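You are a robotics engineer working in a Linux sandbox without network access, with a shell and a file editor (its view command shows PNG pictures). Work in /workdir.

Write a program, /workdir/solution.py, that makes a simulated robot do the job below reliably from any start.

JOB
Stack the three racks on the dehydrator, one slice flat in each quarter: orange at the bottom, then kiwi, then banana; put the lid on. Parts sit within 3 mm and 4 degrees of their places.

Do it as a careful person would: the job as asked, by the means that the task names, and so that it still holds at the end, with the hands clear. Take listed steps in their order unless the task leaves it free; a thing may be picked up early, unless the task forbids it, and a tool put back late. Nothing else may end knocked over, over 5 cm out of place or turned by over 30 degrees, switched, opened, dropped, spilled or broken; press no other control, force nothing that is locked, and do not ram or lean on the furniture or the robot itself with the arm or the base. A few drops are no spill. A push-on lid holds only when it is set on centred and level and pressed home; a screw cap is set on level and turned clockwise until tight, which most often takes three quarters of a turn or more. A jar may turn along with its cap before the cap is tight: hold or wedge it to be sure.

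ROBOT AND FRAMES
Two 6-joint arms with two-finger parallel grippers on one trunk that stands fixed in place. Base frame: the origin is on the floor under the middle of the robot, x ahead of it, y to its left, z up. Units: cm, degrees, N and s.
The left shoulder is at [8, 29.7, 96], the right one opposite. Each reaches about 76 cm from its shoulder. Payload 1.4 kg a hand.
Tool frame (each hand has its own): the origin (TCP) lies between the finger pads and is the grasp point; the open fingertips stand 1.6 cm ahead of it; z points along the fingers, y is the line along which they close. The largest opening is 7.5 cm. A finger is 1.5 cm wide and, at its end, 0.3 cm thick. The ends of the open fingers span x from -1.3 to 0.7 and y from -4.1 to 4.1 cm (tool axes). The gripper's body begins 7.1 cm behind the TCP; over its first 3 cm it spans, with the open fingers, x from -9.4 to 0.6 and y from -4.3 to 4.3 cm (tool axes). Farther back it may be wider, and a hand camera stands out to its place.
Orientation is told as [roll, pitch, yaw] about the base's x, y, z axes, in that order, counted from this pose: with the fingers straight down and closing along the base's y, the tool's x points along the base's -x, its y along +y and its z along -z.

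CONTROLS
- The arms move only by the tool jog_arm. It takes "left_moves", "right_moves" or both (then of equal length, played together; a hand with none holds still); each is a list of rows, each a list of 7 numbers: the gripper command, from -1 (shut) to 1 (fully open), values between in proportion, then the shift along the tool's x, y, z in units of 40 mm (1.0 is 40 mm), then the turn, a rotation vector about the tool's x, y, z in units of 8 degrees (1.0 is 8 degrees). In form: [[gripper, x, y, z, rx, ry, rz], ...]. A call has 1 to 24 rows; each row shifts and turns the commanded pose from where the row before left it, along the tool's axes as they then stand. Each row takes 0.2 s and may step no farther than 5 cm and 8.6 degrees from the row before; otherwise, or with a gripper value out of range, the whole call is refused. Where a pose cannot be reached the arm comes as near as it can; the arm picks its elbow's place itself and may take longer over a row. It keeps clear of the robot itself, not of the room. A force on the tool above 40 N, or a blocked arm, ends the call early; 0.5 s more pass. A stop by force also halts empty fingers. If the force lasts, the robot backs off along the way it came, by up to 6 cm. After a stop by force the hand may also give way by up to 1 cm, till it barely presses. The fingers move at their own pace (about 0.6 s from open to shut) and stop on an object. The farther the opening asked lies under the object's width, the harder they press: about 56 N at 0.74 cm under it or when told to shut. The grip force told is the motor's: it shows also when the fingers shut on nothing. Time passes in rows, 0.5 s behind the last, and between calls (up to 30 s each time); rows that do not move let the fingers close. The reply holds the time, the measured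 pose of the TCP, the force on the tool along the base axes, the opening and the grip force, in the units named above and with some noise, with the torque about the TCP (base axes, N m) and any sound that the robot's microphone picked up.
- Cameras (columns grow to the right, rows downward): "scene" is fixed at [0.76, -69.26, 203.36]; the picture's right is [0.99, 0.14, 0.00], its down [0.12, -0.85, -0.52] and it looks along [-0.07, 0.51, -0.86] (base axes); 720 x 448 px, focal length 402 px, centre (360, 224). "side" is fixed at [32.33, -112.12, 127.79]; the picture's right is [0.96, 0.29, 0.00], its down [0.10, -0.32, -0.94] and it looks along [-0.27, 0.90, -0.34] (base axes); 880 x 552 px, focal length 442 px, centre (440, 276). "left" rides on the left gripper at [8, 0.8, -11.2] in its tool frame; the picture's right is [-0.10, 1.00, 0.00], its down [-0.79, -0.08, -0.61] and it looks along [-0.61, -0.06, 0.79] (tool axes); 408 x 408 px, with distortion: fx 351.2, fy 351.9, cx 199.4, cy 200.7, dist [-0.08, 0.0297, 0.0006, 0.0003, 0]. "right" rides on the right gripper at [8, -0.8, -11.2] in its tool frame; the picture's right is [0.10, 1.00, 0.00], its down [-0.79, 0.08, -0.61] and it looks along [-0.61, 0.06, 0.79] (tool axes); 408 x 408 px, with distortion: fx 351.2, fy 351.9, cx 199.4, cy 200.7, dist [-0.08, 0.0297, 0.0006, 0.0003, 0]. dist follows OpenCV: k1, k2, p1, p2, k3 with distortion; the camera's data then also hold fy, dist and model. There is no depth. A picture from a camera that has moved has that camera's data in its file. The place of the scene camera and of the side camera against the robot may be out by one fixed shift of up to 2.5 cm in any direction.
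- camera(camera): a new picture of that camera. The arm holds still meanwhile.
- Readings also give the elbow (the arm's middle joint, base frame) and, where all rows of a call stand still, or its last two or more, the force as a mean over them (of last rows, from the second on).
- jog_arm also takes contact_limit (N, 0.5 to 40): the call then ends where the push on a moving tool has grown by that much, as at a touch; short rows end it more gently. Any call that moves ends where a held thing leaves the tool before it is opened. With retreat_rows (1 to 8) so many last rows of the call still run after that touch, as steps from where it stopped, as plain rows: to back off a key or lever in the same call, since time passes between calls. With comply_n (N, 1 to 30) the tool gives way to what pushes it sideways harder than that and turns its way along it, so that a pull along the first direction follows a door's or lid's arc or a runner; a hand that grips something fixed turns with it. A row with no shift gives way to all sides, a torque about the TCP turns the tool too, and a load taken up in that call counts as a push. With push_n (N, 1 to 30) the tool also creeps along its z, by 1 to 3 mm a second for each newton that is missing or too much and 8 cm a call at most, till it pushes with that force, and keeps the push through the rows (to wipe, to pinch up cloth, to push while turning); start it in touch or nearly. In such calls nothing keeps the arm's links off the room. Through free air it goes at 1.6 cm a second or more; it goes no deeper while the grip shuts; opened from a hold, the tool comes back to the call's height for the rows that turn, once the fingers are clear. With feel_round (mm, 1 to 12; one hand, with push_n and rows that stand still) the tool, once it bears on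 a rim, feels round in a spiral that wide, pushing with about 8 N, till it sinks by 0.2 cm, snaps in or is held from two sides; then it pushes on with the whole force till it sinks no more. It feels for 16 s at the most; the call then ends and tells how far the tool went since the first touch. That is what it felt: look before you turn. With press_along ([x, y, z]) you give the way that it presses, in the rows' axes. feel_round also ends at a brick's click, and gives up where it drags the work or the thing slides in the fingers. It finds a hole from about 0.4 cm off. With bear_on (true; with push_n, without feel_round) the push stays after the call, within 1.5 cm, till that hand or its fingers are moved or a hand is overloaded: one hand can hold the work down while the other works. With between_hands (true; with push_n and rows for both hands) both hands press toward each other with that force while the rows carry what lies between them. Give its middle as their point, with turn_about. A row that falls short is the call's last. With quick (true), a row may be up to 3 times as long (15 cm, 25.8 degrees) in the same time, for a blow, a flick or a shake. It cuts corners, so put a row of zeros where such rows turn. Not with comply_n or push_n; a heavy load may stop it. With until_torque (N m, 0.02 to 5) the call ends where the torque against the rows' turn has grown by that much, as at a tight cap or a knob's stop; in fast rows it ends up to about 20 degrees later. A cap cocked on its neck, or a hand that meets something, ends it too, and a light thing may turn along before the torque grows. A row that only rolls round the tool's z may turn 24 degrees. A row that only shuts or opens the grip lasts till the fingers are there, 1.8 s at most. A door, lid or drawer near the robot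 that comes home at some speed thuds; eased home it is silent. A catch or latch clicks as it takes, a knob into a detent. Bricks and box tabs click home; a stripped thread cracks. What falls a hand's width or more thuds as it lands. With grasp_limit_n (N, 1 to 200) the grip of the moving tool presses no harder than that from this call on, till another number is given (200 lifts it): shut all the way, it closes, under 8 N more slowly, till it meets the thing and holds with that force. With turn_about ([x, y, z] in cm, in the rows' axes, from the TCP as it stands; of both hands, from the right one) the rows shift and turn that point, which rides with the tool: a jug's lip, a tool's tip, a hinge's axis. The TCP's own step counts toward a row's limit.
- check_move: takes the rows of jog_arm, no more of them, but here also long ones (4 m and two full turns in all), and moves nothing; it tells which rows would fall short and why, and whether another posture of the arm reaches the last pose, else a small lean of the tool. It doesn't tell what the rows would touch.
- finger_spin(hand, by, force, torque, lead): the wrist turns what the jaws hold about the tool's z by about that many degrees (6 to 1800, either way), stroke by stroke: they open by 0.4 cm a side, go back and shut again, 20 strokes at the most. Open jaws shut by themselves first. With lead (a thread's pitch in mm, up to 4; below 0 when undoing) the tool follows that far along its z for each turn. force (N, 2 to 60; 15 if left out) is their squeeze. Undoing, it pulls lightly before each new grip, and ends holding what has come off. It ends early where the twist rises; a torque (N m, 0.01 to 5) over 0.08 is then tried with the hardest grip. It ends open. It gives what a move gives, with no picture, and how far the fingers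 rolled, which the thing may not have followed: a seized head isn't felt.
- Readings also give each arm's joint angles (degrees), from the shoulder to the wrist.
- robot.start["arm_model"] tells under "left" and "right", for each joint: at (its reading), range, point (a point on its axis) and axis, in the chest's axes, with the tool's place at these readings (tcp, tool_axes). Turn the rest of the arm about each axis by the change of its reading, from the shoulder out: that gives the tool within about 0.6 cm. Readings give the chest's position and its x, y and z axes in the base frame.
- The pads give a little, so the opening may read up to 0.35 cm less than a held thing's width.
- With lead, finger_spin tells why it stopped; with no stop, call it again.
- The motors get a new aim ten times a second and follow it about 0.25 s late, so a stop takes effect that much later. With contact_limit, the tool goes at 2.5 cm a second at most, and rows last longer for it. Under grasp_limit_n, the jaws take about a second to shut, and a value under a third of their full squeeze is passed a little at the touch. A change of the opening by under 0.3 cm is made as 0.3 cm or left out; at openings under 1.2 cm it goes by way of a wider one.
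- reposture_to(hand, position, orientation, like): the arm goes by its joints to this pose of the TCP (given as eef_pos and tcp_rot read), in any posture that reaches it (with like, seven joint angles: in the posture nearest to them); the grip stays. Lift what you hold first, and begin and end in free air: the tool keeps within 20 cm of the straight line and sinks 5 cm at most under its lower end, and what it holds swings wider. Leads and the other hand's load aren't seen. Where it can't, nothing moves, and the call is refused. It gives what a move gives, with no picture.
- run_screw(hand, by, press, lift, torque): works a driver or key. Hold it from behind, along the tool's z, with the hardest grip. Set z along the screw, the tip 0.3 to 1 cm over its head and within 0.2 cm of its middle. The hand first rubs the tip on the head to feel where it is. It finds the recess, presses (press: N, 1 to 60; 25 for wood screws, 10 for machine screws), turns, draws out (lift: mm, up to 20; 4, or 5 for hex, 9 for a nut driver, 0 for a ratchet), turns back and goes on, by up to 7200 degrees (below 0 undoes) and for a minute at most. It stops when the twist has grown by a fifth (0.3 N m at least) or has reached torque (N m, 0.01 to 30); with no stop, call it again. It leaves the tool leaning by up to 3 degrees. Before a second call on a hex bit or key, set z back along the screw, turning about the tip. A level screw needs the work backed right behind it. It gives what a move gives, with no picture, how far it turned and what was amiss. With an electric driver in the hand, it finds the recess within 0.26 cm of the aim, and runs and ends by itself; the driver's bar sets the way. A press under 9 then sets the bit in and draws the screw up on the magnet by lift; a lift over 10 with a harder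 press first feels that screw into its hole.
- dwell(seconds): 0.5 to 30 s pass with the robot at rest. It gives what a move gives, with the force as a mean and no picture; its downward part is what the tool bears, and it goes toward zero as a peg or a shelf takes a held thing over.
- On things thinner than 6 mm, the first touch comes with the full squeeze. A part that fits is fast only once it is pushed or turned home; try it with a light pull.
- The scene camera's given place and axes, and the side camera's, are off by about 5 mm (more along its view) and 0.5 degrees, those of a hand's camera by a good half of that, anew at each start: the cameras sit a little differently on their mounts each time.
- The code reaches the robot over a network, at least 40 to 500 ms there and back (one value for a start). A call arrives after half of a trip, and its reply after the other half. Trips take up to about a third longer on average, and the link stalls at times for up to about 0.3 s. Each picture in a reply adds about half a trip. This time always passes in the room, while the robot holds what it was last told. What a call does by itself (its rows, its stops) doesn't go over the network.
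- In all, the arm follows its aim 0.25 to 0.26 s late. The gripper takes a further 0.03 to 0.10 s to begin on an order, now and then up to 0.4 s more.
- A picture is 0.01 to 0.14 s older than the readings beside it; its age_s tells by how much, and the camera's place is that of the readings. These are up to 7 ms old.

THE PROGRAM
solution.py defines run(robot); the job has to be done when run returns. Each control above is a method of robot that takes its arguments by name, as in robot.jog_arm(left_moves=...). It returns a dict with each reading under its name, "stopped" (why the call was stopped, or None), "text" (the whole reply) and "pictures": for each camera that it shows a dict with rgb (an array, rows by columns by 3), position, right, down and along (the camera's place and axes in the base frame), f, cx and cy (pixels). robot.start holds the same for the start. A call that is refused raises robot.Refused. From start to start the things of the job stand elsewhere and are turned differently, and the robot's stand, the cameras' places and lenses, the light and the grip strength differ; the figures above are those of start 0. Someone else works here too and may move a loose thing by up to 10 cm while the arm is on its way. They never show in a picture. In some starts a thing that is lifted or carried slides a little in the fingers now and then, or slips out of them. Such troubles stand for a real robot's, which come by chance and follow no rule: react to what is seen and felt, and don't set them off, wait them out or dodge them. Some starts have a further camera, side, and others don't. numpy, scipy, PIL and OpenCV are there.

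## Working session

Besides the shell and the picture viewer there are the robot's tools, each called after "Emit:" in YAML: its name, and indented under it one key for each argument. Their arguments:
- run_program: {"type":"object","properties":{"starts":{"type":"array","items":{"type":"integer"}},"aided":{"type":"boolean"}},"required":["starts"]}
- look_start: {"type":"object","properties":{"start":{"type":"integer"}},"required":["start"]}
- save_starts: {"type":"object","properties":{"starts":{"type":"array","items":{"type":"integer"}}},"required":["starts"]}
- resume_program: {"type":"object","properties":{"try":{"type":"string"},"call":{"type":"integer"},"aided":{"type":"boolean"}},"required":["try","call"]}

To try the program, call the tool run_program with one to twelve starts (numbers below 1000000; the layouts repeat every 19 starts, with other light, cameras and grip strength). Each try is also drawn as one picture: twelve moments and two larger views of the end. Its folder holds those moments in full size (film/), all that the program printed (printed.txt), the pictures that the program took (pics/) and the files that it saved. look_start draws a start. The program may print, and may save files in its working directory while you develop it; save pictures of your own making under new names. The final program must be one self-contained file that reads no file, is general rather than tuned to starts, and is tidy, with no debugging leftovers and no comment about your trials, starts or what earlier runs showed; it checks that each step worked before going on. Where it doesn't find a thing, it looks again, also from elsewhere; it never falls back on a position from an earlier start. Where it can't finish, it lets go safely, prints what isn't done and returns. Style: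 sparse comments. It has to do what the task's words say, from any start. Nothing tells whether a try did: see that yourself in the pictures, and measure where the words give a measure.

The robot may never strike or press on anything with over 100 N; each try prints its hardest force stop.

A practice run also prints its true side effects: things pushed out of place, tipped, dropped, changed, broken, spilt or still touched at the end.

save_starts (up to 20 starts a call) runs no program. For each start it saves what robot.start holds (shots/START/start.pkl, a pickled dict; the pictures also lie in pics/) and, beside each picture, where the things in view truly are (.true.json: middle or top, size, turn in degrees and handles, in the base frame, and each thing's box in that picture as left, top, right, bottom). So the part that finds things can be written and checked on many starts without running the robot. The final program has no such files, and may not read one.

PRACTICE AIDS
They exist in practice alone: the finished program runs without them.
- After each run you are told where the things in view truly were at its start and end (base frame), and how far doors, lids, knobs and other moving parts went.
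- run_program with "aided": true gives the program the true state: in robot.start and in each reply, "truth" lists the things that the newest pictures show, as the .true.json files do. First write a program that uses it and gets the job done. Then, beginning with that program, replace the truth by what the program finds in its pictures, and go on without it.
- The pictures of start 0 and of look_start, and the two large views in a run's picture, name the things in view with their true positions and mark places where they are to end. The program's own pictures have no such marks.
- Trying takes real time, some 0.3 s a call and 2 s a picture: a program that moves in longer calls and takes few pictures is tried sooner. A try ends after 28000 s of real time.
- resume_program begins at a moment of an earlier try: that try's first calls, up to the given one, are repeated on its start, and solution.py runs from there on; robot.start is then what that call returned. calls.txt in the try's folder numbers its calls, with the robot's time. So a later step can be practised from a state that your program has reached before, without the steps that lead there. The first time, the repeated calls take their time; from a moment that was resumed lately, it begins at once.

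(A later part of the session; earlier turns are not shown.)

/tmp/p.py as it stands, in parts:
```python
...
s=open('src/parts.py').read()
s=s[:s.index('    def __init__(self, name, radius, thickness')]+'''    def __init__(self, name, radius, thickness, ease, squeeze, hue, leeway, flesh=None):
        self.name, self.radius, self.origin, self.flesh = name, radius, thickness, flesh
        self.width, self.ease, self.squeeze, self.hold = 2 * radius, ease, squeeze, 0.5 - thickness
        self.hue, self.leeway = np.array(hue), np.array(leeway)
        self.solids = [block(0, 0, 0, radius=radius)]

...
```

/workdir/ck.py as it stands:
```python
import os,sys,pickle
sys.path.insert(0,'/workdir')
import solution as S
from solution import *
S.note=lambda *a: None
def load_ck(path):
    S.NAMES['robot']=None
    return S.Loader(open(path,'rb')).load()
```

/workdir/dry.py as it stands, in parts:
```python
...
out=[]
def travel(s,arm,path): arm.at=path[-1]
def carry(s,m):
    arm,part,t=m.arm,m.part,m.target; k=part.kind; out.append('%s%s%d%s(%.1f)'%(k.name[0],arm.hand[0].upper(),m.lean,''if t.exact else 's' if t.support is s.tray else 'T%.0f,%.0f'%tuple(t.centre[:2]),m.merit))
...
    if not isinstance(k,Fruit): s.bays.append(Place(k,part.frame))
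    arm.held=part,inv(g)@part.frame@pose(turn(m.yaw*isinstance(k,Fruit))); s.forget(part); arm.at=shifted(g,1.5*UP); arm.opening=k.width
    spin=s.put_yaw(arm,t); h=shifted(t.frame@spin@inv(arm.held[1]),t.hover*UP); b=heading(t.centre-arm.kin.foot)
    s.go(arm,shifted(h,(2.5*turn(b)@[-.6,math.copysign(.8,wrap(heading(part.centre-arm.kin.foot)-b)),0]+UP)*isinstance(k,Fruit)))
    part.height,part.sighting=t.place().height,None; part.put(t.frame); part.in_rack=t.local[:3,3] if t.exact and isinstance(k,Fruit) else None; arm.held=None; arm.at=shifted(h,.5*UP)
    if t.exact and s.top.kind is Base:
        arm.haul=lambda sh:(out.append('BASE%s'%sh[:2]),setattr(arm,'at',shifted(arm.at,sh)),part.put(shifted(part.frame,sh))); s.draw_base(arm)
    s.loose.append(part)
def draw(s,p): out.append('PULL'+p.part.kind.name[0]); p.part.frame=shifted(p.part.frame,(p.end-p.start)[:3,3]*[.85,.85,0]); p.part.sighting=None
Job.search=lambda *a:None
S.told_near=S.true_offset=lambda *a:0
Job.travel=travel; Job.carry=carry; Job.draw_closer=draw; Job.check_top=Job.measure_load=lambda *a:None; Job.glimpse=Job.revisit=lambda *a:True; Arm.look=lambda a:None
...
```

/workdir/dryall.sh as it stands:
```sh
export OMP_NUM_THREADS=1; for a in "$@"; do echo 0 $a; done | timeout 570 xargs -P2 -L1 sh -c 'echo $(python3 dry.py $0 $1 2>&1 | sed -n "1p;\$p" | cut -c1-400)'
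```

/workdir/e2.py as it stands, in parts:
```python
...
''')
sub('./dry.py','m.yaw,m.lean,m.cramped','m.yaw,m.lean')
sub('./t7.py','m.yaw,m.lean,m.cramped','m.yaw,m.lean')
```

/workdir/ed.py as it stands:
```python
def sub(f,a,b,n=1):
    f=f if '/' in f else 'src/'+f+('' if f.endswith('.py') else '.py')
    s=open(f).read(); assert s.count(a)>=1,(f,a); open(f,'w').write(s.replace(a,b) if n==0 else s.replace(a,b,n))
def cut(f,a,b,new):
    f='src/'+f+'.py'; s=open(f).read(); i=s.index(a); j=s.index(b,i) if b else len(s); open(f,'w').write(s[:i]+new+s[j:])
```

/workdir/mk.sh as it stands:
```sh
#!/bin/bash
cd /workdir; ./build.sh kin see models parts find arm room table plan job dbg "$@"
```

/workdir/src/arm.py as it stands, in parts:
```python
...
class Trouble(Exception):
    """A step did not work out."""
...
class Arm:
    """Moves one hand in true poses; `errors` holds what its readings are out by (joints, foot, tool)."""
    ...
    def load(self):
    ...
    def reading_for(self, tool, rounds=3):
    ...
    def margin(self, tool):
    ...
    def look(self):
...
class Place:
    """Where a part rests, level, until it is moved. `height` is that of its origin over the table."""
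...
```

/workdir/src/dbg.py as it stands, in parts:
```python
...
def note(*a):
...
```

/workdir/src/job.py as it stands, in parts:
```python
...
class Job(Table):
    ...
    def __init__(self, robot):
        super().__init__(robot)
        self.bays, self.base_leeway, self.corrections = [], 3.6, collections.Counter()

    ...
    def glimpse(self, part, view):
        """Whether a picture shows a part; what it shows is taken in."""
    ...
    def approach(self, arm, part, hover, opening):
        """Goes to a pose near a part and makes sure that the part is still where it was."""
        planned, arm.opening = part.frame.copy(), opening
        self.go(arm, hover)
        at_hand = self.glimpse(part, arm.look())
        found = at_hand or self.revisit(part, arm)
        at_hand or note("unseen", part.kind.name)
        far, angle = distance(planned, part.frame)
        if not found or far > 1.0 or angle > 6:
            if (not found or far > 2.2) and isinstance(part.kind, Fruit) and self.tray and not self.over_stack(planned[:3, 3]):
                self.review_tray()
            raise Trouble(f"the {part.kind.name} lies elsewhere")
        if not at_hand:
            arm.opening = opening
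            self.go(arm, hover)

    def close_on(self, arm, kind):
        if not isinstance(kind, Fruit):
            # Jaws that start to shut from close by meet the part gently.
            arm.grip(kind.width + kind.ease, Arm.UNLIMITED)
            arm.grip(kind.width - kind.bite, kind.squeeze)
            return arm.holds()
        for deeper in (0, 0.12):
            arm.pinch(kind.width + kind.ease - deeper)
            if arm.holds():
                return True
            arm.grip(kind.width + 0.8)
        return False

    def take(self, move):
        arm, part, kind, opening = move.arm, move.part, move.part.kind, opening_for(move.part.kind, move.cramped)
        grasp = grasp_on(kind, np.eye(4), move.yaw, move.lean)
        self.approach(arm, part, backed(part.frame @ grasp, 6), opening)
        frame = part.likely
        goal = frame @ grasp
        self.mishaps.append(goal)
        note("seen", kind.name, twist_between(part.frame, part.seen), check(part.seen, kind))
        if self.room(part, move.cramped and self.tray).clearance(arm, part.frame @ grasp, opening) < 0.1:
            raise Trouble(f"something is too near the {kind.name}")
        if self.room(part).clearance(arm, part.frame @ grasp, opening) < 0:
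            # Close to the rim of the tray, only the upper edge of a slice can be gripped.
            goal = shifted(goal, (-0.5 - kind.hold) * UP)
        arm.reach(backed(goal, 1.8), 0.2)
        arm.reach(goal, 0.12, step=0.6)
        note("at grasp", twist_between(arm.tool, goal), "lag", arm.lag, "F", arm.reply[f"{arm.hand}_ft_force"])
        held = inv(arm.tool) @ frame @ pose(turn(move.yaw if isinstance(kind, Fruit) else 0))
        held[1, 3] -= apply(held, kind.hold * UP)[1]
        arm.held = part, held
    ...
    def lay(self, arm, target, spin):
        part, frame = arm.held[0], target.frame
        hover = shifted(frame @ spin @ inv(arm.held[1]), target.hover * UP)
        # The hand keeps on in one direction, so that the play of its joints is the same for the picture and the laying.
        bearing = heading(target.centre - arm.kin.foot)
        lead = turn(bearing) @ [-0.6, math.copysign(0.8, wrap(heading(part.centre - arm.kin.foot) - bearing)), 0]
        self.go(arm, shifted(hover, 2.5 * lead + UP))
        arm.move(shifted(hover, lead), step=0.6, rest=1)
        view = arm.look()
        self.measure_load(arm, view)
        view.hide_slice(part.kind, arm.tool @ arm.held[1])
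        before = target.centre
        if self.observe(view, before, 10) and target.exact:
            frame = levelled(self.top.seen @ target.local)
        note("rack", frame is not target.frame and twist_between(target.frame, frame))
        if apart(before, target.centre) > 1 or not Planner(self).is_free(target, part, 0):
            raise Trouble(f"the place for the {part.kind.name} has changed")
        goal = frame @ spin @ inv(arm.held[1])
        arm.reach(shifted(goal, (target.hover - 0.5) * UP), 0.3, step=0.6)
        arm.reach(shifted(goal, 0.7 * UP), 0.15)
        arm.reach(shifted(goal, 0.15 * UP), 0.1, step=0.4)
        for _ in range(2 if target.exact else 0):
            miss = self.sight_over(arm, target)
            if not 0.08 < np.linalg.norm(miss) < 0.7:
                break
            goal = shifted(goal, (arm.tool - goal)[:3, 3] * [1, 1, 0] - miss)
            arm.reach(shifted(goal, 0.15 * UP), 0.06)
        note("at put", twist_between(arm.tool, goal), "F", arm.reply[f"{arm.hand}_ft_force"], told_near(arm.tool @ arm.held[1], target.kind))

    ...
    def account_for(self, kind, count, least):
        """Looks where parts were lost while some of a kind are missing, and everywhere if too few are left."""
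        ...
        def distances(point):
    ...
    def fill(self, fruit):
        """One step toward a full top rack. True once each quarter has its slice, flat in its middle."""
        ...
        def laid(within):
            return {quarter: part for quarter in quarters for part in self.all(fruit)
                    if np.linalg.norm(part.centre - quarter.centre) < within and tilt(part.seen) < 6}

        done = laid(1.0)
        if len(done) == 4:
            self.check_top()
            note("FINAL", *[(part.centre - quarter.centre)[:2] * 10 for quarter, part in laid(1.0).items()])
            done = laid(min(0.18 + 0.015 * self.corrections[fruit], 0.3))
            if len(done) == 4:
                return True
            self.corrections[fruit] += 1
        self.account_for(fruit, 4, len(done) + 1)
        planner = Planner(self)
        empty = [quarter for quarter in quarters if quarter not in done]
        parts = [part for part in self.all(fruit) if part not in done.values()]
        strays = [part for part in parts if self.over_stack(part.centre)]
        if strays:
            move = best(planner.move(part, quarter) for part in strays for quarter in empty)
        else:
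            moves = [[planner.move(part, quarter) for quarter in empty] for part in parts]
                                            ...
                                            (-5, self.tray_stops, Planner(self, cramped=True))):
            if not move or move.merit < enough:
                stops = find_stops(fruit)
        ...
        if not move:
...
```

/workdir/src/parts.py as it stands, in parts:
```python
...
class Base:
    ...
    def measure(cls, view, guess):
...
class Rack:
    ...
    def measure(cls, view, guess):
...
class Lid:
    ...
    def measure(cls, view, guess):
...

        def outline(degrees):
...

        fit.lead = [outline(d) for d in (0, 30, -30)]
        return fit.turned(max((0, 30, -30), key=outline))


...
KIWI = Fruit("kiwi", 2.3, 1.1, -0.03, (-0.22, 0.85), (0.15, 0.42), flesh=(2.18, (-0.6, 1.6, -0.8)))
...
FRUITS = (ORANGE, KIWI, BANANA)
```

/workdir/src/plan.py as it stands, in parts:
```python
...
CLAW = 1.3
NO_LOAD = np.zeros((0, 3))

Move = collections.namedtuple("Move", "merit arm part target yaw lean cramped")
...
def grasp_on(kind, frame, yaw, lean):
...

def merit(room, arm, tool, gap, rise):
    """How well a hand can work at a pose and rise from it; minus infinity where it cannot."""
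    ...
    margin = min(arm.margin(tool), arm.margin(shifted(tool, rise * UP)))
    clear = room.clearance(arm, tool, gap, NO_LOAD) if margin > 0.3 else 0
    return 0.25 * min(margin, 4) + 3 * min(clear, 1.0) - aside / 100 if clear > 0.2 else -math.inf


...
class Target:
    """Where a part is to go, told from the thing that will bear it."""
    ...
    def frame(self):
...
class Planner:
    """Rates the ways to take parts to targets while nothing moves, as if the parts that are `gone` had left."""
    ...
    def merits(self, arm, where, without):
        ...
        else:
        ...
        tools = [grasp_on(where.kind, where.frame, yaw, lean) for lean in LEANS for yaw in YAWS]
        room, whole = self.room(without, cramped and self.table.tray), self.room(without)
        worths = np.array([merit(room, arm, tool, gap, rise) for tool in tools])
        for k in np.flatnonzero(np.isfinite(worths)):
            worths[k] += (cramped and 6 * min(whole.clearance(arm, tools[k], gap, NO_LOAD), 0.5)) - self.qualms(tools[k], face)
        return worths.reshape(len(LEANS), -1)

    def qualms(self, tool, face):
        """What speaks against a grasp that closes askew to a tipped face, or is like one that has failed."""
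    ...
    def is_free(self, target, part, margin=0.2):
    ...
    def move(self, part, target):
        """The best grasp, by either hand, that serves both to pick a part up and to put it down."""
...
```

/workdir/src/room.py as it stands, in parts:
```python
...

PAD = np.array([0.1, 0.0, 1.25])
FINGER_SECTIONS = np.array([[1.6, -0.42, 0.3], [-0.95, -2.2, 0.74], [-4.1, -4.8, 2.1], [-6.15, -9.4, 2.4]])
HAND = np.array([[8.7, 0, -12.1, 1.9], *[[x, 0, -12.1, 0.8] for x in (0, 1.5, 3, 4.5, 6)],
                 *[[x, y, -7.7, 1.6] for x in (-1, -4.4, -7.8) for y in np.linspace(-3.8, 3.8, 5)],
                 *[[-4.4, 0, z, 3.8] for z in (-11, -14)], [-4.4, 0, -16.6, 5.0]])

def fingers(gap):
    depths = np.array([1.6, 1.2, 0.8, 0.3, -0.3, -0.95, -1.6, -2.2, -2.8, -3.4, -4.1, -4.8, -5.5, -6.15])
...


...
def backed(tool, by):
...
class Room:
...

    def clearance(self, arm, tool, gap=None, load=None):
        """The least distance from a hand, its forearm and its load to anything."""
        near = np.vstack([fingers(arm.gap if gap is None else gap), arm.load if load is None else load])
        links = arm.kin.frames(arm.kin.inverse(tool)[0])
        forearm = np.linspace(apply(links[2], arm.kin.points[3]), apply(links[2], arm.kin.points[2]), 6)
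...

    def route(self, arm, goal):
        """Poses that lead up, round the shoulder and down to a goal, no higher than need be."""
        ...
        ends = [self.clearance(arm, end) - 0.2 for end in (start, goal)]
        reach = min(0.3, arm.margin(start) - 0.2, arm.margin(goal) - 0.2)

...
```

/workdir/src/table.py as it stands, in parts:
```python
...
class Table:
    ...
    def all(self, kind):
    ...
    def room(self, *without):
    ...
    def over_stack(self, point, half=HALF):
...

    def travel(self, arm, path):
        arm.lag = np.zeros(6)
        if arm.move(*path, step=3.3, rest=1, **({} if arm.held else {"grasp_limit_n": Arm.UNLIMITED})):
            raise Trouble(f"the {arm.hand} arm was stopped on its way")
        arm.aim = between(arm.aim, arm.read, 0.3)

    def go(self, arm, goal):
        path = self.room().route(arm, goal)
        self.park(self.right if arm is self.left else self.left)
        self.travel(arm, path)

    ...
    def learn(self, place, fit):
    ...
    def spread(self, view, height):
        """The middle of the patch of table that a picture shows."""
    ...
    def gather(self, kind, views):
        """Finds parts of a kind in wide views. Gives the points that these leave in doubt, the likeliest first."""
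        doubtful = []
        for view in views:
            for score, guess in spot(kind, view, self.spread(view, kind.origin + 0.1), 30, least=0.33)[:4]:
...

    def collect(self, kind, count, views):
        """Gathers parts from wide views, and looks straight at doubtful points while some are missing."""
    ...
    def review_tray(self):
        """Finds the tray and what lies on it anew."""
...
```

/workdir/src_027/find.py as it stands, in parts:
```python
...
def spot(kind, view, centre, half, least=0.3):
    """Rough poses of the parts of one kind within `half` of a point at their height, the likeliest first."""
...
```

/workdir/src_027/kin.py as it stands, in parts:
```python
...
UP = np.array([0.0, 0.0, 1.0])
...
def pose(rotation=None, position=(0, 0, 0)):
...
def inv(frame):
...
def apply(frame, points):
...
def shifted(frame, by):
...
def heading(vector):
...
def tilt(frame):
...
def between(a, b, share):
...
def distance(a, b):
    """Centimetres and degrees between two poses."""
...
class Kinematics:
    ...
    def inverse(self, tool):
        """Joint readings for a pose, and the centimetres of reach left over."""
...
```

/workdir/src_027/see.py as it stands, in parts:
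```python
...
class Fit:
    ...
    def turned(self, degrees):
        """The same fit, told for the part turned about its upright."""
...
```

View /workdir/v/g.png

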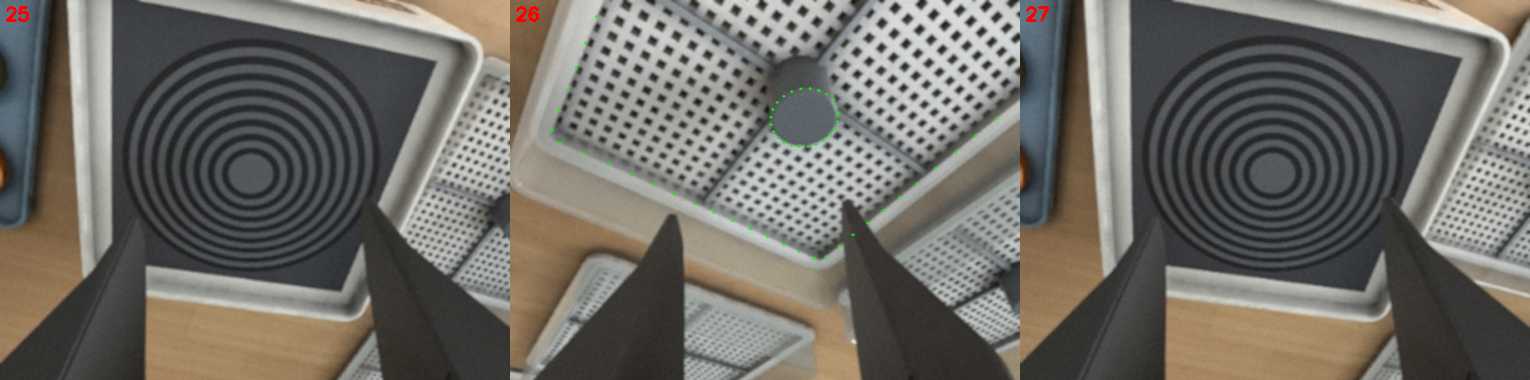

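```bash
cd /workdir && cat > t8.py <<'E'
from ck import *
j=load_ck('runs/028_start33/ck302.pkl')
def carry(s,m):
    g=grasp_on(m.part.kind,m.part.frame,m.yaw,m.lean); room=s.room(); arm=m.arm
    print(m.yaw,m.lean,s.room(m.part).clearance(arm,g,5.7))
    for t in room.route(arm,backed(g,6))+[backed(g,k) for k in (4,2,0)]:
        P=apply(t,HAND[:,:3]); d=room.distances(P).min(1)-HAND[:,3]
        print(t[:3,3],arm.reading_for(t)[:3,3],round(room.clearance(arm,t),2),d.argmin(),round(d.min(),2),P[d.argmin()],arm.kin.inverse(arm.reading_for(t))[0].round())
    raise Trouble('x')
Job.carry=carry
try: j.fill(KIWI)
except Trouble: pass
L=pickle.load(open('runs/028_start33/log.pkl','rb')); print(L[303][2]['text'][-420:]); print(np.array(L[303][1]['left_moves']).round(2)[-6:])
E
python3 t8.py 2>&1 | tail -36 | cut -c1-220
```

```text
300 24 1.229102089192407
[50.36 13.47 93.97] [50.48 13.42 93.92] 4.08 6 11.13 [ 47.99  10.34 101.67] [19. 42. 55. 66. 86. -1.]
[50.13 11.24 93.97] [50.24 11.19 93.93] 3.76 6 11.04 [ 47.33   8.45 101.66] [22. 43. 55. 65. 85. -4.]
[49.79  9.   93.97] [49.89  8.94 93.95] 3.47 6 10.97 [ 46.6    6.59 101.63] [24. 43. 54. 64. 84. -7.]
[49.33  6.75 93.97] [49.43  6.69 93.96] 3.25 6 10.93 [ 45.8    4.76 101.61] [27. 44. 54. 63. 83. -9.]
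[48.76  4.5  93.97] [48.85  4.44 93.98] 3.32 7 10.88 [ 46.23   4.36 101.55] [ 29.  44.  53.  62.  82. -12.]
[48.07  2.26 93.97] [48.16  2.19 94.01] 3.55 8 10.84 [ 46.86   3.72 101.5 ] [ 31.  45.  52.  62.  80. -15.]
[47.27  0.02 93.97] [47.35 -0.05 94.03] 3.18 9 10.78 [ 47.64   2.82 101.45] [ 34.  45.  51.  61.  79. -18.]
[46.35 -2.2  93.97] [46.42 -2.26 94.06] 4.31 10 10.79 [ 48.53   1.63 101.41] [ 36.  46.  50.  61.  77. -21.]
[46.35 -2.2  92.01] [46.42 -2.28 92.09] 3.15 10 8.83 [48.53  1.63 99.45] [ 36.  45.  56.  56.  77. -21.]
[46.35 -2.2  90.04] [46.42 -2.3  90.13] 2.3 10 6.88 [48.53  1.63 97.48] [ 36.  45.  60.  51.  77. -21.]
[46.35 -2.2  88.07] [46.42 -2.31 88.16] 1.32 10 4.93 [48.53  1.63 95.52] [ 36.  46.  64.  47.  77. -21.]
[46.35 -2.2  86.11] [46.42 -2.32 86.2 ] 0.4 10 3.0 [48.53  1.63 93.55] [ 36.  47.  67.  43.  77. -21.]
[46.35 -2.2  84.14] [46.42 -2.34 84.23] -0.11 10 1.13 [48.53  1.63 91.58] [ 36.  48.  70.  39.  77. -21.]
[46.35 -2.2  82.18] [46.42 -2.35 82.26] -0.41 10 -0.41 [48.53  1.63 89.62] [ 36.  49.  72.  36.  77. -21.]
[46.76 -2.9  80.35] [46.83 -3.06 80.43] -0.16 10 0.17 [48.94  0.92 87.79] [ 37.  52.  70.  34.  77. -21.]
[47.16 -3.6  78.52] [47.23 -3.76 78.6 ] 0.55 10 0.87 [49.35  0.22 85.97] [ 37.  56.  68.  33.  78. -20.]
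[47.57 -4.31 76.7 ] [47.64 -4.47 76.77] 0.74 2 1.28 [44.42  1.14 87.14] [ 37.  59.  65.  32.  78. -20.]
97.0, 72.9, 88.3, -3.2]
right_elbow: [9.18, -33.89, 122.19]
left joints allow a turn about the tool's z of: [100.0, -140.0]
chest position: [-0.0, -0.0, 96.0]
chest axes: [[1.0, 0.0, 0.0], [0.0, 1.0, 0.0], [0.0, 0.0, 1.0]]
stops so far: 1, the hardest at 40 N
stopped in row 15 (left hand): the force on the tool passed its limit at 40 N (the readings are from after the stop); the commanded pose is now the measured one
[[ 0.52  0.21  0.02  0.44  0.    0.   -0.  ]
 [ 0.52  0.21  0.02  0.44  0.    0.   -0.  ]
 [ 0.52  0.21  0.02  0.44  0.    0.   -0.  ]
 [ 0.52  0.21  0.02  0.44  0.    0.   -0.  ]
 [ 0.52  0.21  0.02  0.44  0.    0.   -0.  ]
 [ 0.52  0.    0.    0.    0.    0.   -0.  ]]
```

```bash
cd /workdir && grep -E "MOVE|seen|moved|base" runs/028_start31/notes.txt | sed -E 's/\[[ 0-9.-]+\] err/err/; s/ to .*//' | cut -c1-90 | paste - - | head -30; python3 sh.py 28 31 96 97 98
```

```text
[2 3 p0] base left 1.00 228 [ 9.7 -1.9  1.8 -0.4 -0.5  0.1]	[4 6 p1] base left 1.00 219 [-0.7  0.2  1.2 -0.3 -0.2 -0. ]
[6 10 p2] base left 1.00 230 [ 0.8  0.4 -0.2 -0.   0.1 -0. ]	[8 13 p3] base left 1.00 216 [-0.5  0.2  0.4 -0.  -0.   0.1]
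[13 28 p4] base right 1.00 231 [-9.1 16.1  0.6  1.8  3.4  2.8]	[15 30 p5] base right 1.00 220 [ 0.4  0.5  0.6  0.  -0.1  0.1]
[17 33 p6] base right 1.00 216 [-0.4 -4.  -1.2  0.   0.4 -0. ]	[19 36 p7] base right 1.00 226 [ 0.1 -3.6 -1.3  0.2 -0.1 -0.1]
[24 51 p8] base left 1.00 231 [ 1.4 -0.7 -0.4  0.1 -0.1  0.1]	[62 138 p25] MOVE rack left 6.37 lean 28 [56.32 24.39 73.66]
[64 142 p26] seen rack err[10. -0. -4.] t0	[78 162 p28] PULL base [-3.46 -0.5   0.  ] [57.99  2.58 80.93] T[56.8, 2.7, 78.2] 87 t0
[96 182 p30] MOVE orange right 4.74 lean 28 [ 58.91 -22.3   75.19]	[100 196 p31] seen orange err[12. -1. -6.] t0
[127 232 p35] MOVE orange right 4.45 lean 32 [ 59.2  -30.13  75.11]	[129 238 p36] seen orange err[10. -1. -7.] t0
[156 273 p40] MOVE orange right 4.20 lean 48 [ 58.81 -15.22  74.93]	[158 286 p41] seen orange err[ 5. -2. -5.] t0
[178 317 p43] unseen after put	[180 322 p44] MOVE orange left 4.03 lean 32 [49.8  22.86 74.43]
[184 339 p45] seen orange err[11.  1. -8.] t0	[200 362 p48] MOVE orange right 2.90 lean 36 [ 58.02 -37.43  75.03]
[204 378 p49] seen orange err[ 3.  3. -7.] t0	[228 424 p54] MOVE orange left 4.27 lean 36 [59.12 -1.8  82.68]
[230 429 p55] seen orange err[12.  1. -6.] t0	[253 460 p60] MOVE orange left 3.57 lean 36 [59.03 -2.35 82.8 ]
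[255 464 p61] seen orange err[13.  0. -5.] t0	[286 503 p67] MOVE orange left 3.02 lean 36 [59.27  6.42 82.82]
[288 512 p68] seen orange err[13.  1. -4.] t0	[307 541 p70] MOVE orange left 4.02 lean 32 [49.1  21.96 74.66]
[309 543 p71] seen orange err[12. -1. -5.] t0	[332 576 p76] MOVE rack left 6.60 lean 28 [57.3  48.77 73.93]
[334 582 p77] seen rack err[12.  2. -5.] t0	[357 614 p80] MOVE kiwi right 5.35 lean 28 [ 50.96 -37.08  75.13]
[361 628 p81] seen kiwi err[14. -0. -7.] t0	[384 661 p85] MOVE kiwi right 4.99 lean 32 [ 51.93 -22.87  75.15]
[386 668 p86] seen kiwi err[ 6. -5. -6.] t0	[413 704 p90] MOVE kiwi right 2.67 lean 40 [ 51.   -30.47  75.06]
[415 716 p91] seen kiwi err[ 1. -3. -6.] t0	[450 760 p95] MOVE kiwi left 4.18 lean 40 [58.25 -2.32 86.48]
[455 777 p96] MOVE kiwi left 3.86 lean 36 [ 50.92 -15.85  74.73]	[458 783 p97] MOVE kiwi right 3.73 lean 48 [ 52.13 -15.26  74.73]
[462 804 p98] MOVE kiwi left 3.57 lean 36 [ 51.   -15.58  74.73]	[467 823 p99] MOVE kiwi right 3.73 lean 48 [ 52.06 -15.35  74.73]
[471 844 p100] MOVE kiwi left 3.47 lean 36 [ 51.03 -15.54  74.73]	[476 862 p101] MOVE kiwi right 3.73 lean 48 [ 52.11 -15.26  74.73]
[480 883 p102] MOVE kiwi left 3.50 lean 36 [ 51.04 -15.55  74.73]	[485 902 p103] MOVE kiwi right 3.73 lean 48 [ 52.13 -15.25  74.73]
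96 r:1.00/179 k:1.00/48 k:1.00/28
97 k:1.00/48 b:0.88/42 b:1.00/28
98 k:1.00/48 b:1.00/29 b:- b:-
```

View /workdir/v/g.png

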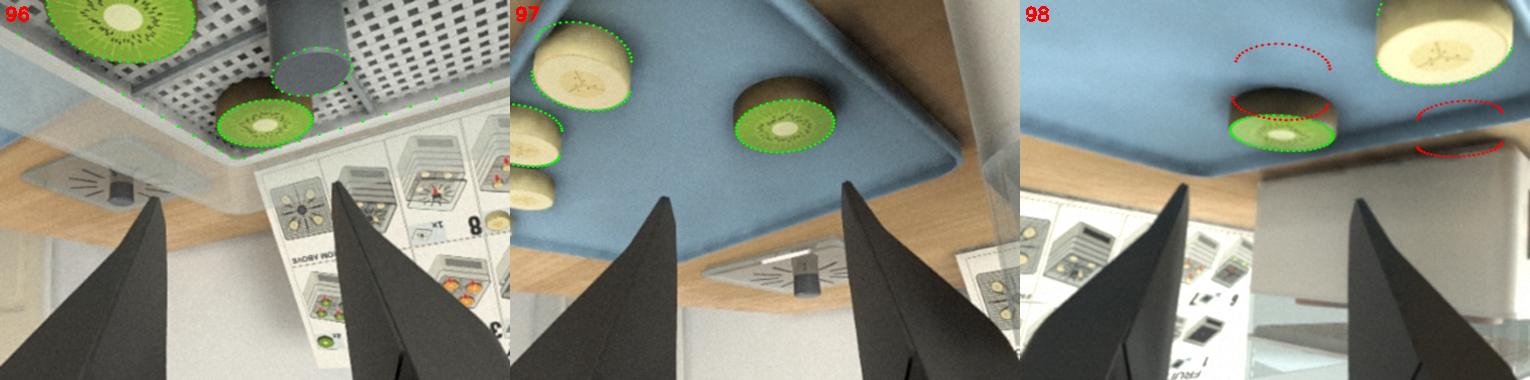

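```bash
cd /workdir && cat > t9.py <<'E'
from ck import *
import glob
for run in sys.argv[1:]:
  for d in sorted(glob.glob('runs/%03d_start*'%int(run))):
    M=[m for m in pickle.load(open(d+'/meas.pkl','rb')) if m['kind']=='lid' and m['fit']]
    print(d[6:],*['p%d:%d(%.1f)'%(m['pic'],heading(m['fit'][0][:3,0])%90,sorted(m['fit'][3])[2]/sorted(m['fit'][3])[1]) for m in M])
E
python3 t9.py 27 28 | cut -c1-200; python3 sh.py 28 4 110 111 112
```

```text
27_start1 p23:83(3.6) p111:83(3.0) p112:82(4.2) p114:82(2.0) p115:88(1.7) p116:86(1.5) p117:87(1.1) p119:87(3.9) p120:0(1.8) p121:0(1.7) p122:0(3.4)
27_start10 p24:84(6.2) p105:84(1.7) p106:87(1.8) p107:57(1.3) p108:86(2.0) p111:87(4.6) p112:69(1.1) p113:69(1.0) p114:8(2.3)
27_start11 p23:71(4.1) p99:71(2.8) p100:76(1.9) p101:80(1.7) p102:72(1.4) p103:71(1.5) p106:71(2.6) p107:76(1.9) p108:76(1.4) p109:76(2.0)
27_start12 p23:83(4.5) p150:82(2.2) p153:87(3.2) p156:87(3.9) p162:88(2.9) p165:88(3.0) p166:27(1.2) p167:86(1.1) p168:86(3.0)
27_start17 p23:49(2.5)
27_start18 p23:83(3.9) p115:83(1.7) p118:86(5.7) p121:86(2.2) p122:87(1.7) p123:86(1.3) p124:86(3.7)
27_start2 p23:30(3.6) p89:29(3.5) p92:13(4.0) p95:13(4.7) p96:42(2.7) p97:42(2.2) p98:42(5.4)
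27_start3 p23:85(3.7)
27_start4 p25:43(5.0)
27_start5 p23:77(4.3) p95:77(2.8) p96:68(1.7) p97:67(1.2) p98:67(2.3)
27_start6 p23:16(3.9) p111:16(3.1) p112:20(4.2) p115:20(2.5) p116:3(1.6) p117:1(1.1) p118:1(2.5) p121:1(4.2) p122:8(1.3) p123:7(2.0) p124:7(2.3)
27_start8 p23:88(8.9) p92:88(2.7) p93:84(1.7) p94:83(1.1) p95:83(1.8)
28_start17 p24:50(2.7) p125:49(2.9) p126:59(4.7) p128:59(2.4) p129:81(3.4) p130:80(2.3) p131:80(4.6) p133:80(2.1) p134:73(3.3) p135:72(2.1) p136:72(2.6)
28_start19 p24:6(3.3) p110:6(2.8) p111:6(3.5) p113:7(3.0) p116:5(3.2) p118:5(1.9) p119:4(1.7) p120:4(1.6) p121:4(3.0)
28_start24 p24:77(4.5) p105:77(2.3) p106:68(1.6) p107:67(1.3) p108:67(2.3)
28_start26 p24:81(7.9) p107:85(2.6) p109:85(3.1) p110:89(3.7) p112:89(3.4) p113:79(1.4) p114:78(2.1) p115:78(3.3) p117:78(2.3) p118:82(2.0) p119:81(2.0) p120:81(3.6)
28_start28 p24:85(4.3) p102:85(2.3) p103:89(1.4) p104:58(1.2) p105:89(2.6)
28_start3 p24:86(4.3) p128:86(2.0) p129:0(1.2) p130:89(1.3) p131:59(1.4) p133:89(3.6) p135:89(4.4) p136:88(1.1) p137:87(1.3) p138:87(2.8)
28_start31 p24:83(4.7)
28_start32 p24:10(4.7) p106:10(2.6) p107:79(1.7) p108:80(3.6) p109:80(2.0)
28_start33 p24:88(4.3) p125:87(1.7) p126:81(1.7) p127:50(1.0) p128:81(1.1) p131:81(3.8) p132:1(1.7) p133:89(2.1) p134:89(2.6)
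28_start34 p24:9(4.5) p97:9(2.5) p98:9(3.2) p100:9(2.8) p102:88(1.3) p103:88(1.5) p111:88(2.4) p112:83(2.0) p113:82(2.2) p114:82(3.4)
28_start35 p24:4(6.8) p98:4(5.2) p99:4(4.4) p101:4(4.4) p102:0(1.6) p103:1(2.1) p104:1(3.5) p106:1(3.9) p108:86(1.8) p109:86(2.8) p110:87(2.7) p111:87(2.6) p112:87(3.9)
28_start4 p25:43(5.8) p106:42(3.5) p107:59(1.1) p108:58(3.0) p109:88(1.4) p111:58(2.4) p113:58(2.5) p114:65(1.1) p115:64(1.1) p116:64(3.5)
110 r:1.00/433 b:0.90/43 b:0.96/46 b:0.98/47 b:1.00/32
111 l:0.99/81
112 r:1.00/435 b:0.94/45 b:0.96/46 b:0.98/47 b:1.00/36 b:-
```

View /workdir/v/g.png

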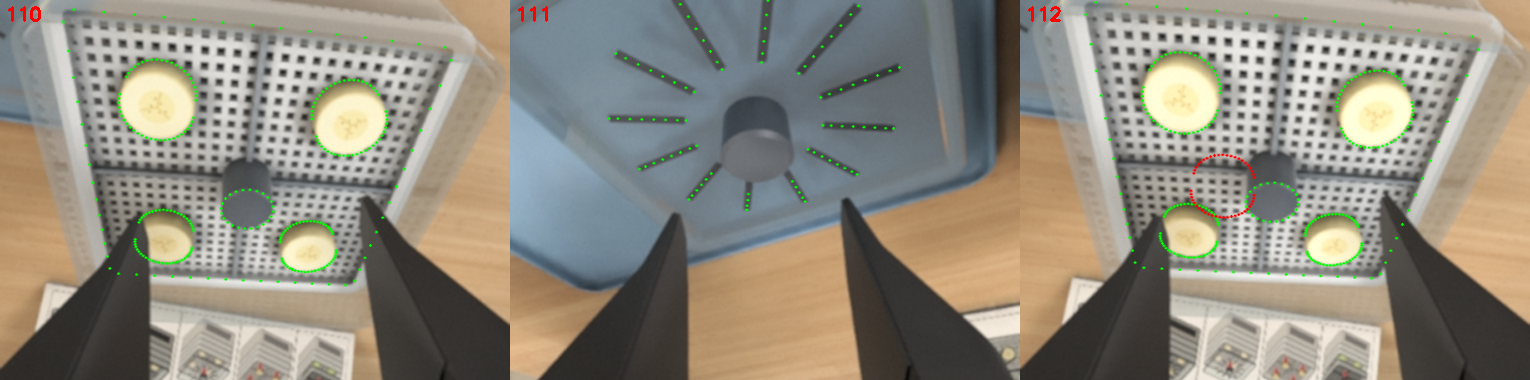

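```bash
cd /workdir && cat > e3.py <<'E'
from ed import *
sub('parts','fit.turned(max((0, 30, -30), key=outline))','fit.turned(max((0, 30, -30), key=lambda degrees: outline(degrees) * (1 if degrees else 1.5)))')
# approach
cut('job','        far, angle = distance(planned, part.frame)\n        if not found','    def close_on','''        (far, angle), soft = distance(planned, part.frame), isinstance(part.kind, Fruit)
        if not found or far > (2.2 if soft else 1.0) or angle > 6:
            if soft and self.tray and not self.over_stack(planned[:3, 3]):
                self.review_tray()
            raise Trouble(f"the {part.kind.name} lies elsewhere")
        if not at_hand or far > 1.0:
            arm.opening = opening
            self.go(arm, part.frame @ inv(planned) @ hover)
            self.glimpse(part, arm.look())

''')
sub('job','''        if self.room(part, move.cramped and self.tray).clearance(arm, part.frame @ grasp, opening) < 0.1:
            raise Trouble(f"something is too near the {kind.name}")
''','''        if self.room(part, move.cramped and self.tray).way_in(arm, part.frame @ grasp, opening) < 0.1 or arm.margin(goal) < 0:
            raise Trouble(f"the hand cannot get at the {kind.name}")
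''')
sub('job','backed(part.frame @ grasp, 6)','backed(part.frame @ grasp, RUN_IN)')
sub('room','PAD = np.array([0.1, 0.0, 1.25])\n','RUN_IN = 6.0\nPAD = np.array([0.1, 0.0, 1.25])\n')
sub('room','''    def route(self, arm, goal):''','''    def way_in(self, arm, grasp, gap):
        """The least clearance of an empty hand that runs in to a grasp along its fingers."""
        return min(self.clearance(arm, backed(grasp, by), gap) for by in np.linspace(0, RUN_IN, 4))

    def route(self, arm, goal):''')
sub('room','''        reach = min(0.3,''','''        if ends[1] < -0.2:
            raise Trouble(f"there is no room for the {arm.hand} hand")
        reach = min(0.3,''')
cut('plan','        room, whole = self.room(without, cramped','        return worths.reshape','''        room, whole = self.room(without, cramped and self.table.tray), self.room(without)
        worths = np.array([merit(room, arm, tool, gap, rise, isinstance(where, Place)) for tool in tools])
        for k in np.flatnonzero(np.isfinite(worths)):
            worths[k] += (cramped and 6 * min(whole.clearance(arm, tools[k], gap), 0.5)) - self.qualms(tools[k], face)
''')
sub('plan','def merit(room, arm, tool, gap, rise):','def merit(room, arm, tool, gap, rise, runs_in=False):')
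sub('plan','clear = room.clearance(arm, tool, gap, NO_LOAD) if margin > 0.3 else 0','clear = (room.way_in if runs_in else room.clearance)(arm, tool, gap) if margin > 0.3 else 0')
sub('plan','NO_LOAD = np.zeros((0, 3))\n','')
cut('room','    def clearance(self','        links = arm.kin','''    def clearance(self, arm, tool, gap=None):
        """The least distance from a hand, its forearm and its load to anything; with a gap, for the empty hand."""
        near = np.vstack([fingers(arm.gap), arm.load]) if gap is None else fingers(gap)
''')
sub('room','def fingers(gap):','@functools.lru_cache(maxsize=16)\ndef fingers(gap):')
# slow where tight
cut('table','    def travel(self, arm, path):','    def go(','''    def travel(self, arm, path):
        """Follows a route, feeling its way where it passes close to things."""
        room, arm.lag = self.room(), np.zeros(6)
        grip = {} if arm.held else {"grasp_limit_n": Arm.UNLIMITED}
        for tight, stretch in itertools.groupby(path, lambda tool: room.clearance(arm, tool) < 1.5):
            if arm.move(*stretch, step=3.3, rest=1, **grip, **({"contact_limit": 20} if tight else {})):
                raise Trouble(f"the {arm.hand} arm was stopped on its way")
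        arm.aim = between(arm.aim, arm.read, 0.3)

''')
sub('job','''        self.go(arm, shifted(hover, 2.5 * lead + UP))
        arm.move(shifted(hover, lead), step=0.6, rest=1)
''','''        self.go(arm, shifted(hover, (2.5 * lead + UP) * target.exact))
        arm.move(shifted(hover, lead * target.exact), step=0.6, rest=1)
''')
# best sighting first
cut('table','        doubtful = []\n','    def collect(','''        fits, doubtful = [], []
        for view in views:
            for score, guess in spot(kind, view, self.spread(view, kind.origin + 0.1), 30, least=0.33)[:4]:
                fit = self.is_free(guess[:3, 3]) and kind.measure(view, guess)
                if fit and tilt(fit.frame) < 6 and abs(fit.frame[2, 3] - guess[2, 3]) < 2.5:
                    fits.append(fit)
                else:
                    doubtful.append((score, guess[:3, 3]))
        for fit in sorted(fits, key=lambda fit: -fit.count * fit.share):
            if self.is_free(fit.frame[:3, 3]):
                note("found", kind.name, fit.share, fit.count, fit.frame[:3, 3], tilt(fit.frame))
                self.loose.append(Place(kind, fit.frame))
                self.learn(self.loose[-1], fit)
        return [point for _, point in sorted(doubtful, key=lambda entry: -entry[0])]

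''')
# tolerance
sub('job','self.bays, self.base_leeway, self.corrections = [], 3.6, collections.Counter()','self.bays, self.base_leeway, self.tolerance = [], 3.6, dict.fromkeys(FRUITS, 0.18)')
cut('job','            done = laid(min(0.18','        self.account_for(fruit','''            done = laid(self.tolerance[fruit])
            if len(done) == 4:
                self.tolerance[fruit] = max(self.tolerance[fruit], 0.25)
                return True
            self.tolerance[fruit] = min(self.tolerance[fruit] + 0.015, 0.3)
''')
sub('job','if not move or move.merit < enough:','if not move or move.merit < enough and not strays:')
sub('./dry.py','*isinstance(k,Fruit)))\n    part','*isinstance(k,Fruit)*t.exact))\n    part')
sub('./dry.py','''    s.loose.append(part)
''','''    s.loose.append(part)
    if t.exact and isinstance(k,Fruit) and sum(s.over_stack(p.centre) for p in s.all(k))==4:
        P=Planner(s); out.append('[%s]'%' '.join('%.0f'%(getattr(P.move(p,Target(k,s.top,pose(None,p.in_rack))),'merit',-9)) for p in s.all(k)))
''')
E
python3 e3.py && ./mk.sh && python3 lint.py && (OMP_NUM_THREADS=1 python3 dry.py 28 17 2>&1 | tail -3 | cut -c1-400; bash dryall.sh 0 1 2 3 4 5 6 7 | cut -c1-330)
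```

```text
2264 ../solution.py
undefined set()
attrs {('kind', 'astype')}
unused ['__getattr__', 'persistent_id', 'persistent_load']
tray [49.83 -5.45 73.77] 80.61840982290539 [-0.11  0.12  0.    0.    0.    0.01]
(28, 17) [3, 1, 4, 4, 4] [0.5] 33s
rL16(7.4) oL32(5.8) oL36(5.2) oR40s(4.4) oL32(5.4) oR36s(4.6) oL28(5.6) [5 5 4 4] PULLr rL28(6.7) kL24(6.9) kL28(6.9) kL32(5.8) kL36(5.5) [6 6 6 7] PULLr rL28(6.7) bL16(7.8) bL28(7.2) bL16(7.0) bL28s(6.0) bL28(7.0) [8 7 8 7] PULLl lR48s(6.2) lL24(7.2) 95s
(0, 1) [3, 1, 4, 4, 4] [0.5] 0s AttributeError: 'Job' object has no attribute 'tolerance'
(0, 0) [3, 1, 4, 4, 4] [-0. 0.5] 0s AttributeError: 'Job' object has no attribute 'tolerance'
(0, 2) [3, 1, 4, 4, 4] [0.5] 0s AttributeError: 'Job' object has no attribute 'tolerance'
(0, 4) [3, 1, 4, 4, 3] [0.5] 0s AttributeError: 'Job' object has no attribute 'tolerance'
(0, 3) [3, 1, 4, 4, 4] [0.5] 0s AttributeError: 'Job' object has no attribute 'tolerance'
(0, 5) [3, 1, 4, 4, 4] [-0. 0.5] 0s AttributeError: 'Job' object has no attribute 'tolerance'
(0, 7) [3, 1, 4, 4, 4] [-0. 0.5] 0s AttributeError: 'Job' object has no attribute 'tolerance'
(0, 6) [3, 1, 4, 4, 4] [0.5] 0s AttributeError: 'Job' object has no attribute 'tolerance'
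```

```bash
cd /workdir && cat dry.py && cat dryall.sh && cat mk.sh build.sh && wc -l src/*.py
```

```text
"""replays a logged survey, then plans the whole job with parts teleported"""
from ck import *
from tools import log
import time
class Fake:
    def __init__(s,run): s.L=log(run); s.start=s.L[0][2]; s.cams=[i for i,l in enumerate(s.L) if l[0]=='camera']; s.k=0
    def jog_arm(s,**k): return s.L[s.cams[s.k]-1][2] if s.L[s.cams[s.k]-1][0]!='camera' else s.L[s.cams[s.k]-2][2]
    def camera(s,camera): s.k+=1; return s.L[s.cams[s.k-1]][2]
run=(int(sys.argv[1]),int(sys.argv[2])); t0=time.time()
S.note=lambda *a: a[0]=='tray' and print(*a)
f='cache/s%d.pkl'%run[1]
if not os.path.exists(f):
    j=Job(Fake(run)); j.survey(); j.shots={}
    for a in j.arms: a.robot=None
    S.Saver(open(f,'wb')).dump(j)
j=load_ck(f); j.shots={a:[] for a in j.arms}; print(run,[len(j.all(k)) for k in (Rack,Lid,*FRUITS)],np.unique([round(p.height-p.kind.origin,1) for p in j.slices()]),'%.0fs'%(time.time()-t0))
Arm.tool=property(lambda a:a.at); Arm.gap=property(lambda a:a.opening)
for a in j.arms: a.at=j.station(a,50 if a is j.left else -50,27,25,0)
out=[]
def travel(s,arm,path): arm.at=path[-1]
def carry(s,m):
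    arm,part,t=m.arm,m.part,m.target; k=part.kind; out.append('%s%s%d%s(%.1f)'%(k.name[0],arm.hand[0].upper(),m.lean,''if t.exact else 's' if t.support is s.tray else 'T%.0f,%.0f'%tuple(t.centre[:2]),m.merit))
    g=grasp_on(k,part.frame,m.yaw,m.lean); arm.opening=opening_for(k,m.cramped); s.go(arm,backed(g,6))
    assert s.room(part,m.cramped and s.tray).clearance(arm,g,arm.opening)>.1
    if not isinstance(k,Fruit): s.bays.append(Place(k,part.frame))
    arm.held=part,inv(g)@part.frame@pose(turn(m.yaw*isinstance(k,Fruit))); s.forget(part); arm.at=shifted(g,1.5*UP); arm.opening=k.width
    spin=s.put_yaw(arm,t); h=shifted(t.frame@spin@inv(arm.held[1]),t.hover*UP); b=heading(t.centre-arm.kin.foot)
    s.go(arm,shifted(h,(2.5*turn(b)@[-.6,math.copysign(.8,wrap(heading(part.centre-arm.kin.foot)-b)),0]+UP)*isinstance(k,Fruit)*t.exact))
    part.height,part.sighting=t.place().height,None; part.put(t.frame); part.in_rack=t.local[:3,3] if t.exact and isinstance(k,Fruit) else None; arm.held=None; arm.at=shifted(h,.5*UP)
    if t.exact and s.top.kind is Base:
        arm.haul=lambda sh:(out.append('BASE%s'%sh[:2]),setattr(arm,'at',shifted(arm.at,sh)),part.put(shifted(part.frame,sh))); s.draw_base(arm)
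    s.loose.append(part)
    if t.exact and isinstance(k,Fruit) and sum(s.over_stack(p.centre) for p in s.all(k))==4:
        P=Planner(s); out.append('[%s]'%' '.join('%.0f'%(getattr(P.move(p,Target(k,s.top,pose(None,p.in_rack))),'merit',-9)) for p in s.all(k)))
def draw(s,p): out.append('PULL'+p.part.kind.name[0]); p.part.frame=shifted(p.part.frame,(p.end-p.start)[:3,3]*[.85,.85,0]); p.part.sighting=None
Job.search=lambda *a:None
S.told_near=S.true_offset=lambda *a:0
Job.travel=travel; Job.carry=carry; Job.draw_closer=draw; Job.check_top=Job.measure_load=lambda *a:None; Job.glimpse=Job.revisit=lambda *a:True; Arm.look=lambda a:None
try:
    for kind,fruit in LAYERS:
        for _ in range(14):
            if j.add(kind,fruit): break
except Trouble as t: out.append('TROUBLE %s'%t)
print(*out,'%.0fs'%(time.time()-t0))
from top import top,save
save('top%d'%run[1],top(j,run))
export OMP_NUM_THREADS=1; for a in "$@"; do echo 0 $a; done | timeout 570 xargs -P2 -L1 sh -c 'echo $(python3 dry.py $0 $1 2>&1 | sed -n "1p;\$p" | cut -c1-400)'
#!/bin/bash
cd /workdir; ./build.sh kin see models parts find arm room table plan job dbg "$@"
#!/bin/bash
cd /workdir/src; cat $(for n in "$@"; do echo $n.py; done) > ../solution.py; python -m py_compile ../solution.py && wc -l ../solution.py
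   305 src/arm.py
    97 src/dbg.py
    26 src/exp1.py
    27 src/exp10.py
    17 src/exp11.py
    28 src/exp12.py
    13 src/exp13.py
    32 src/exp14.py
    32 src/exp15.py
    46 src/exp2.py
     1 src/exp20.py
    54 src/exp3.py
    11 src/exp4.py
     9 src/exp5.py
    17 src/exp6.py
    37 src/exp7.py
    49 src/exp8.py
    29 src/exp9.py
    47 src/exp_common.py
   100 src/find.py
   446 src/job.py
    74 src/job0.py
   158 src/kin.py
    42 src/models.py
   284 src/parts.py
   142 src/plan.py
   136 src/room.py
   214 src/see.py
   340 src/table.py
  2813 total
```

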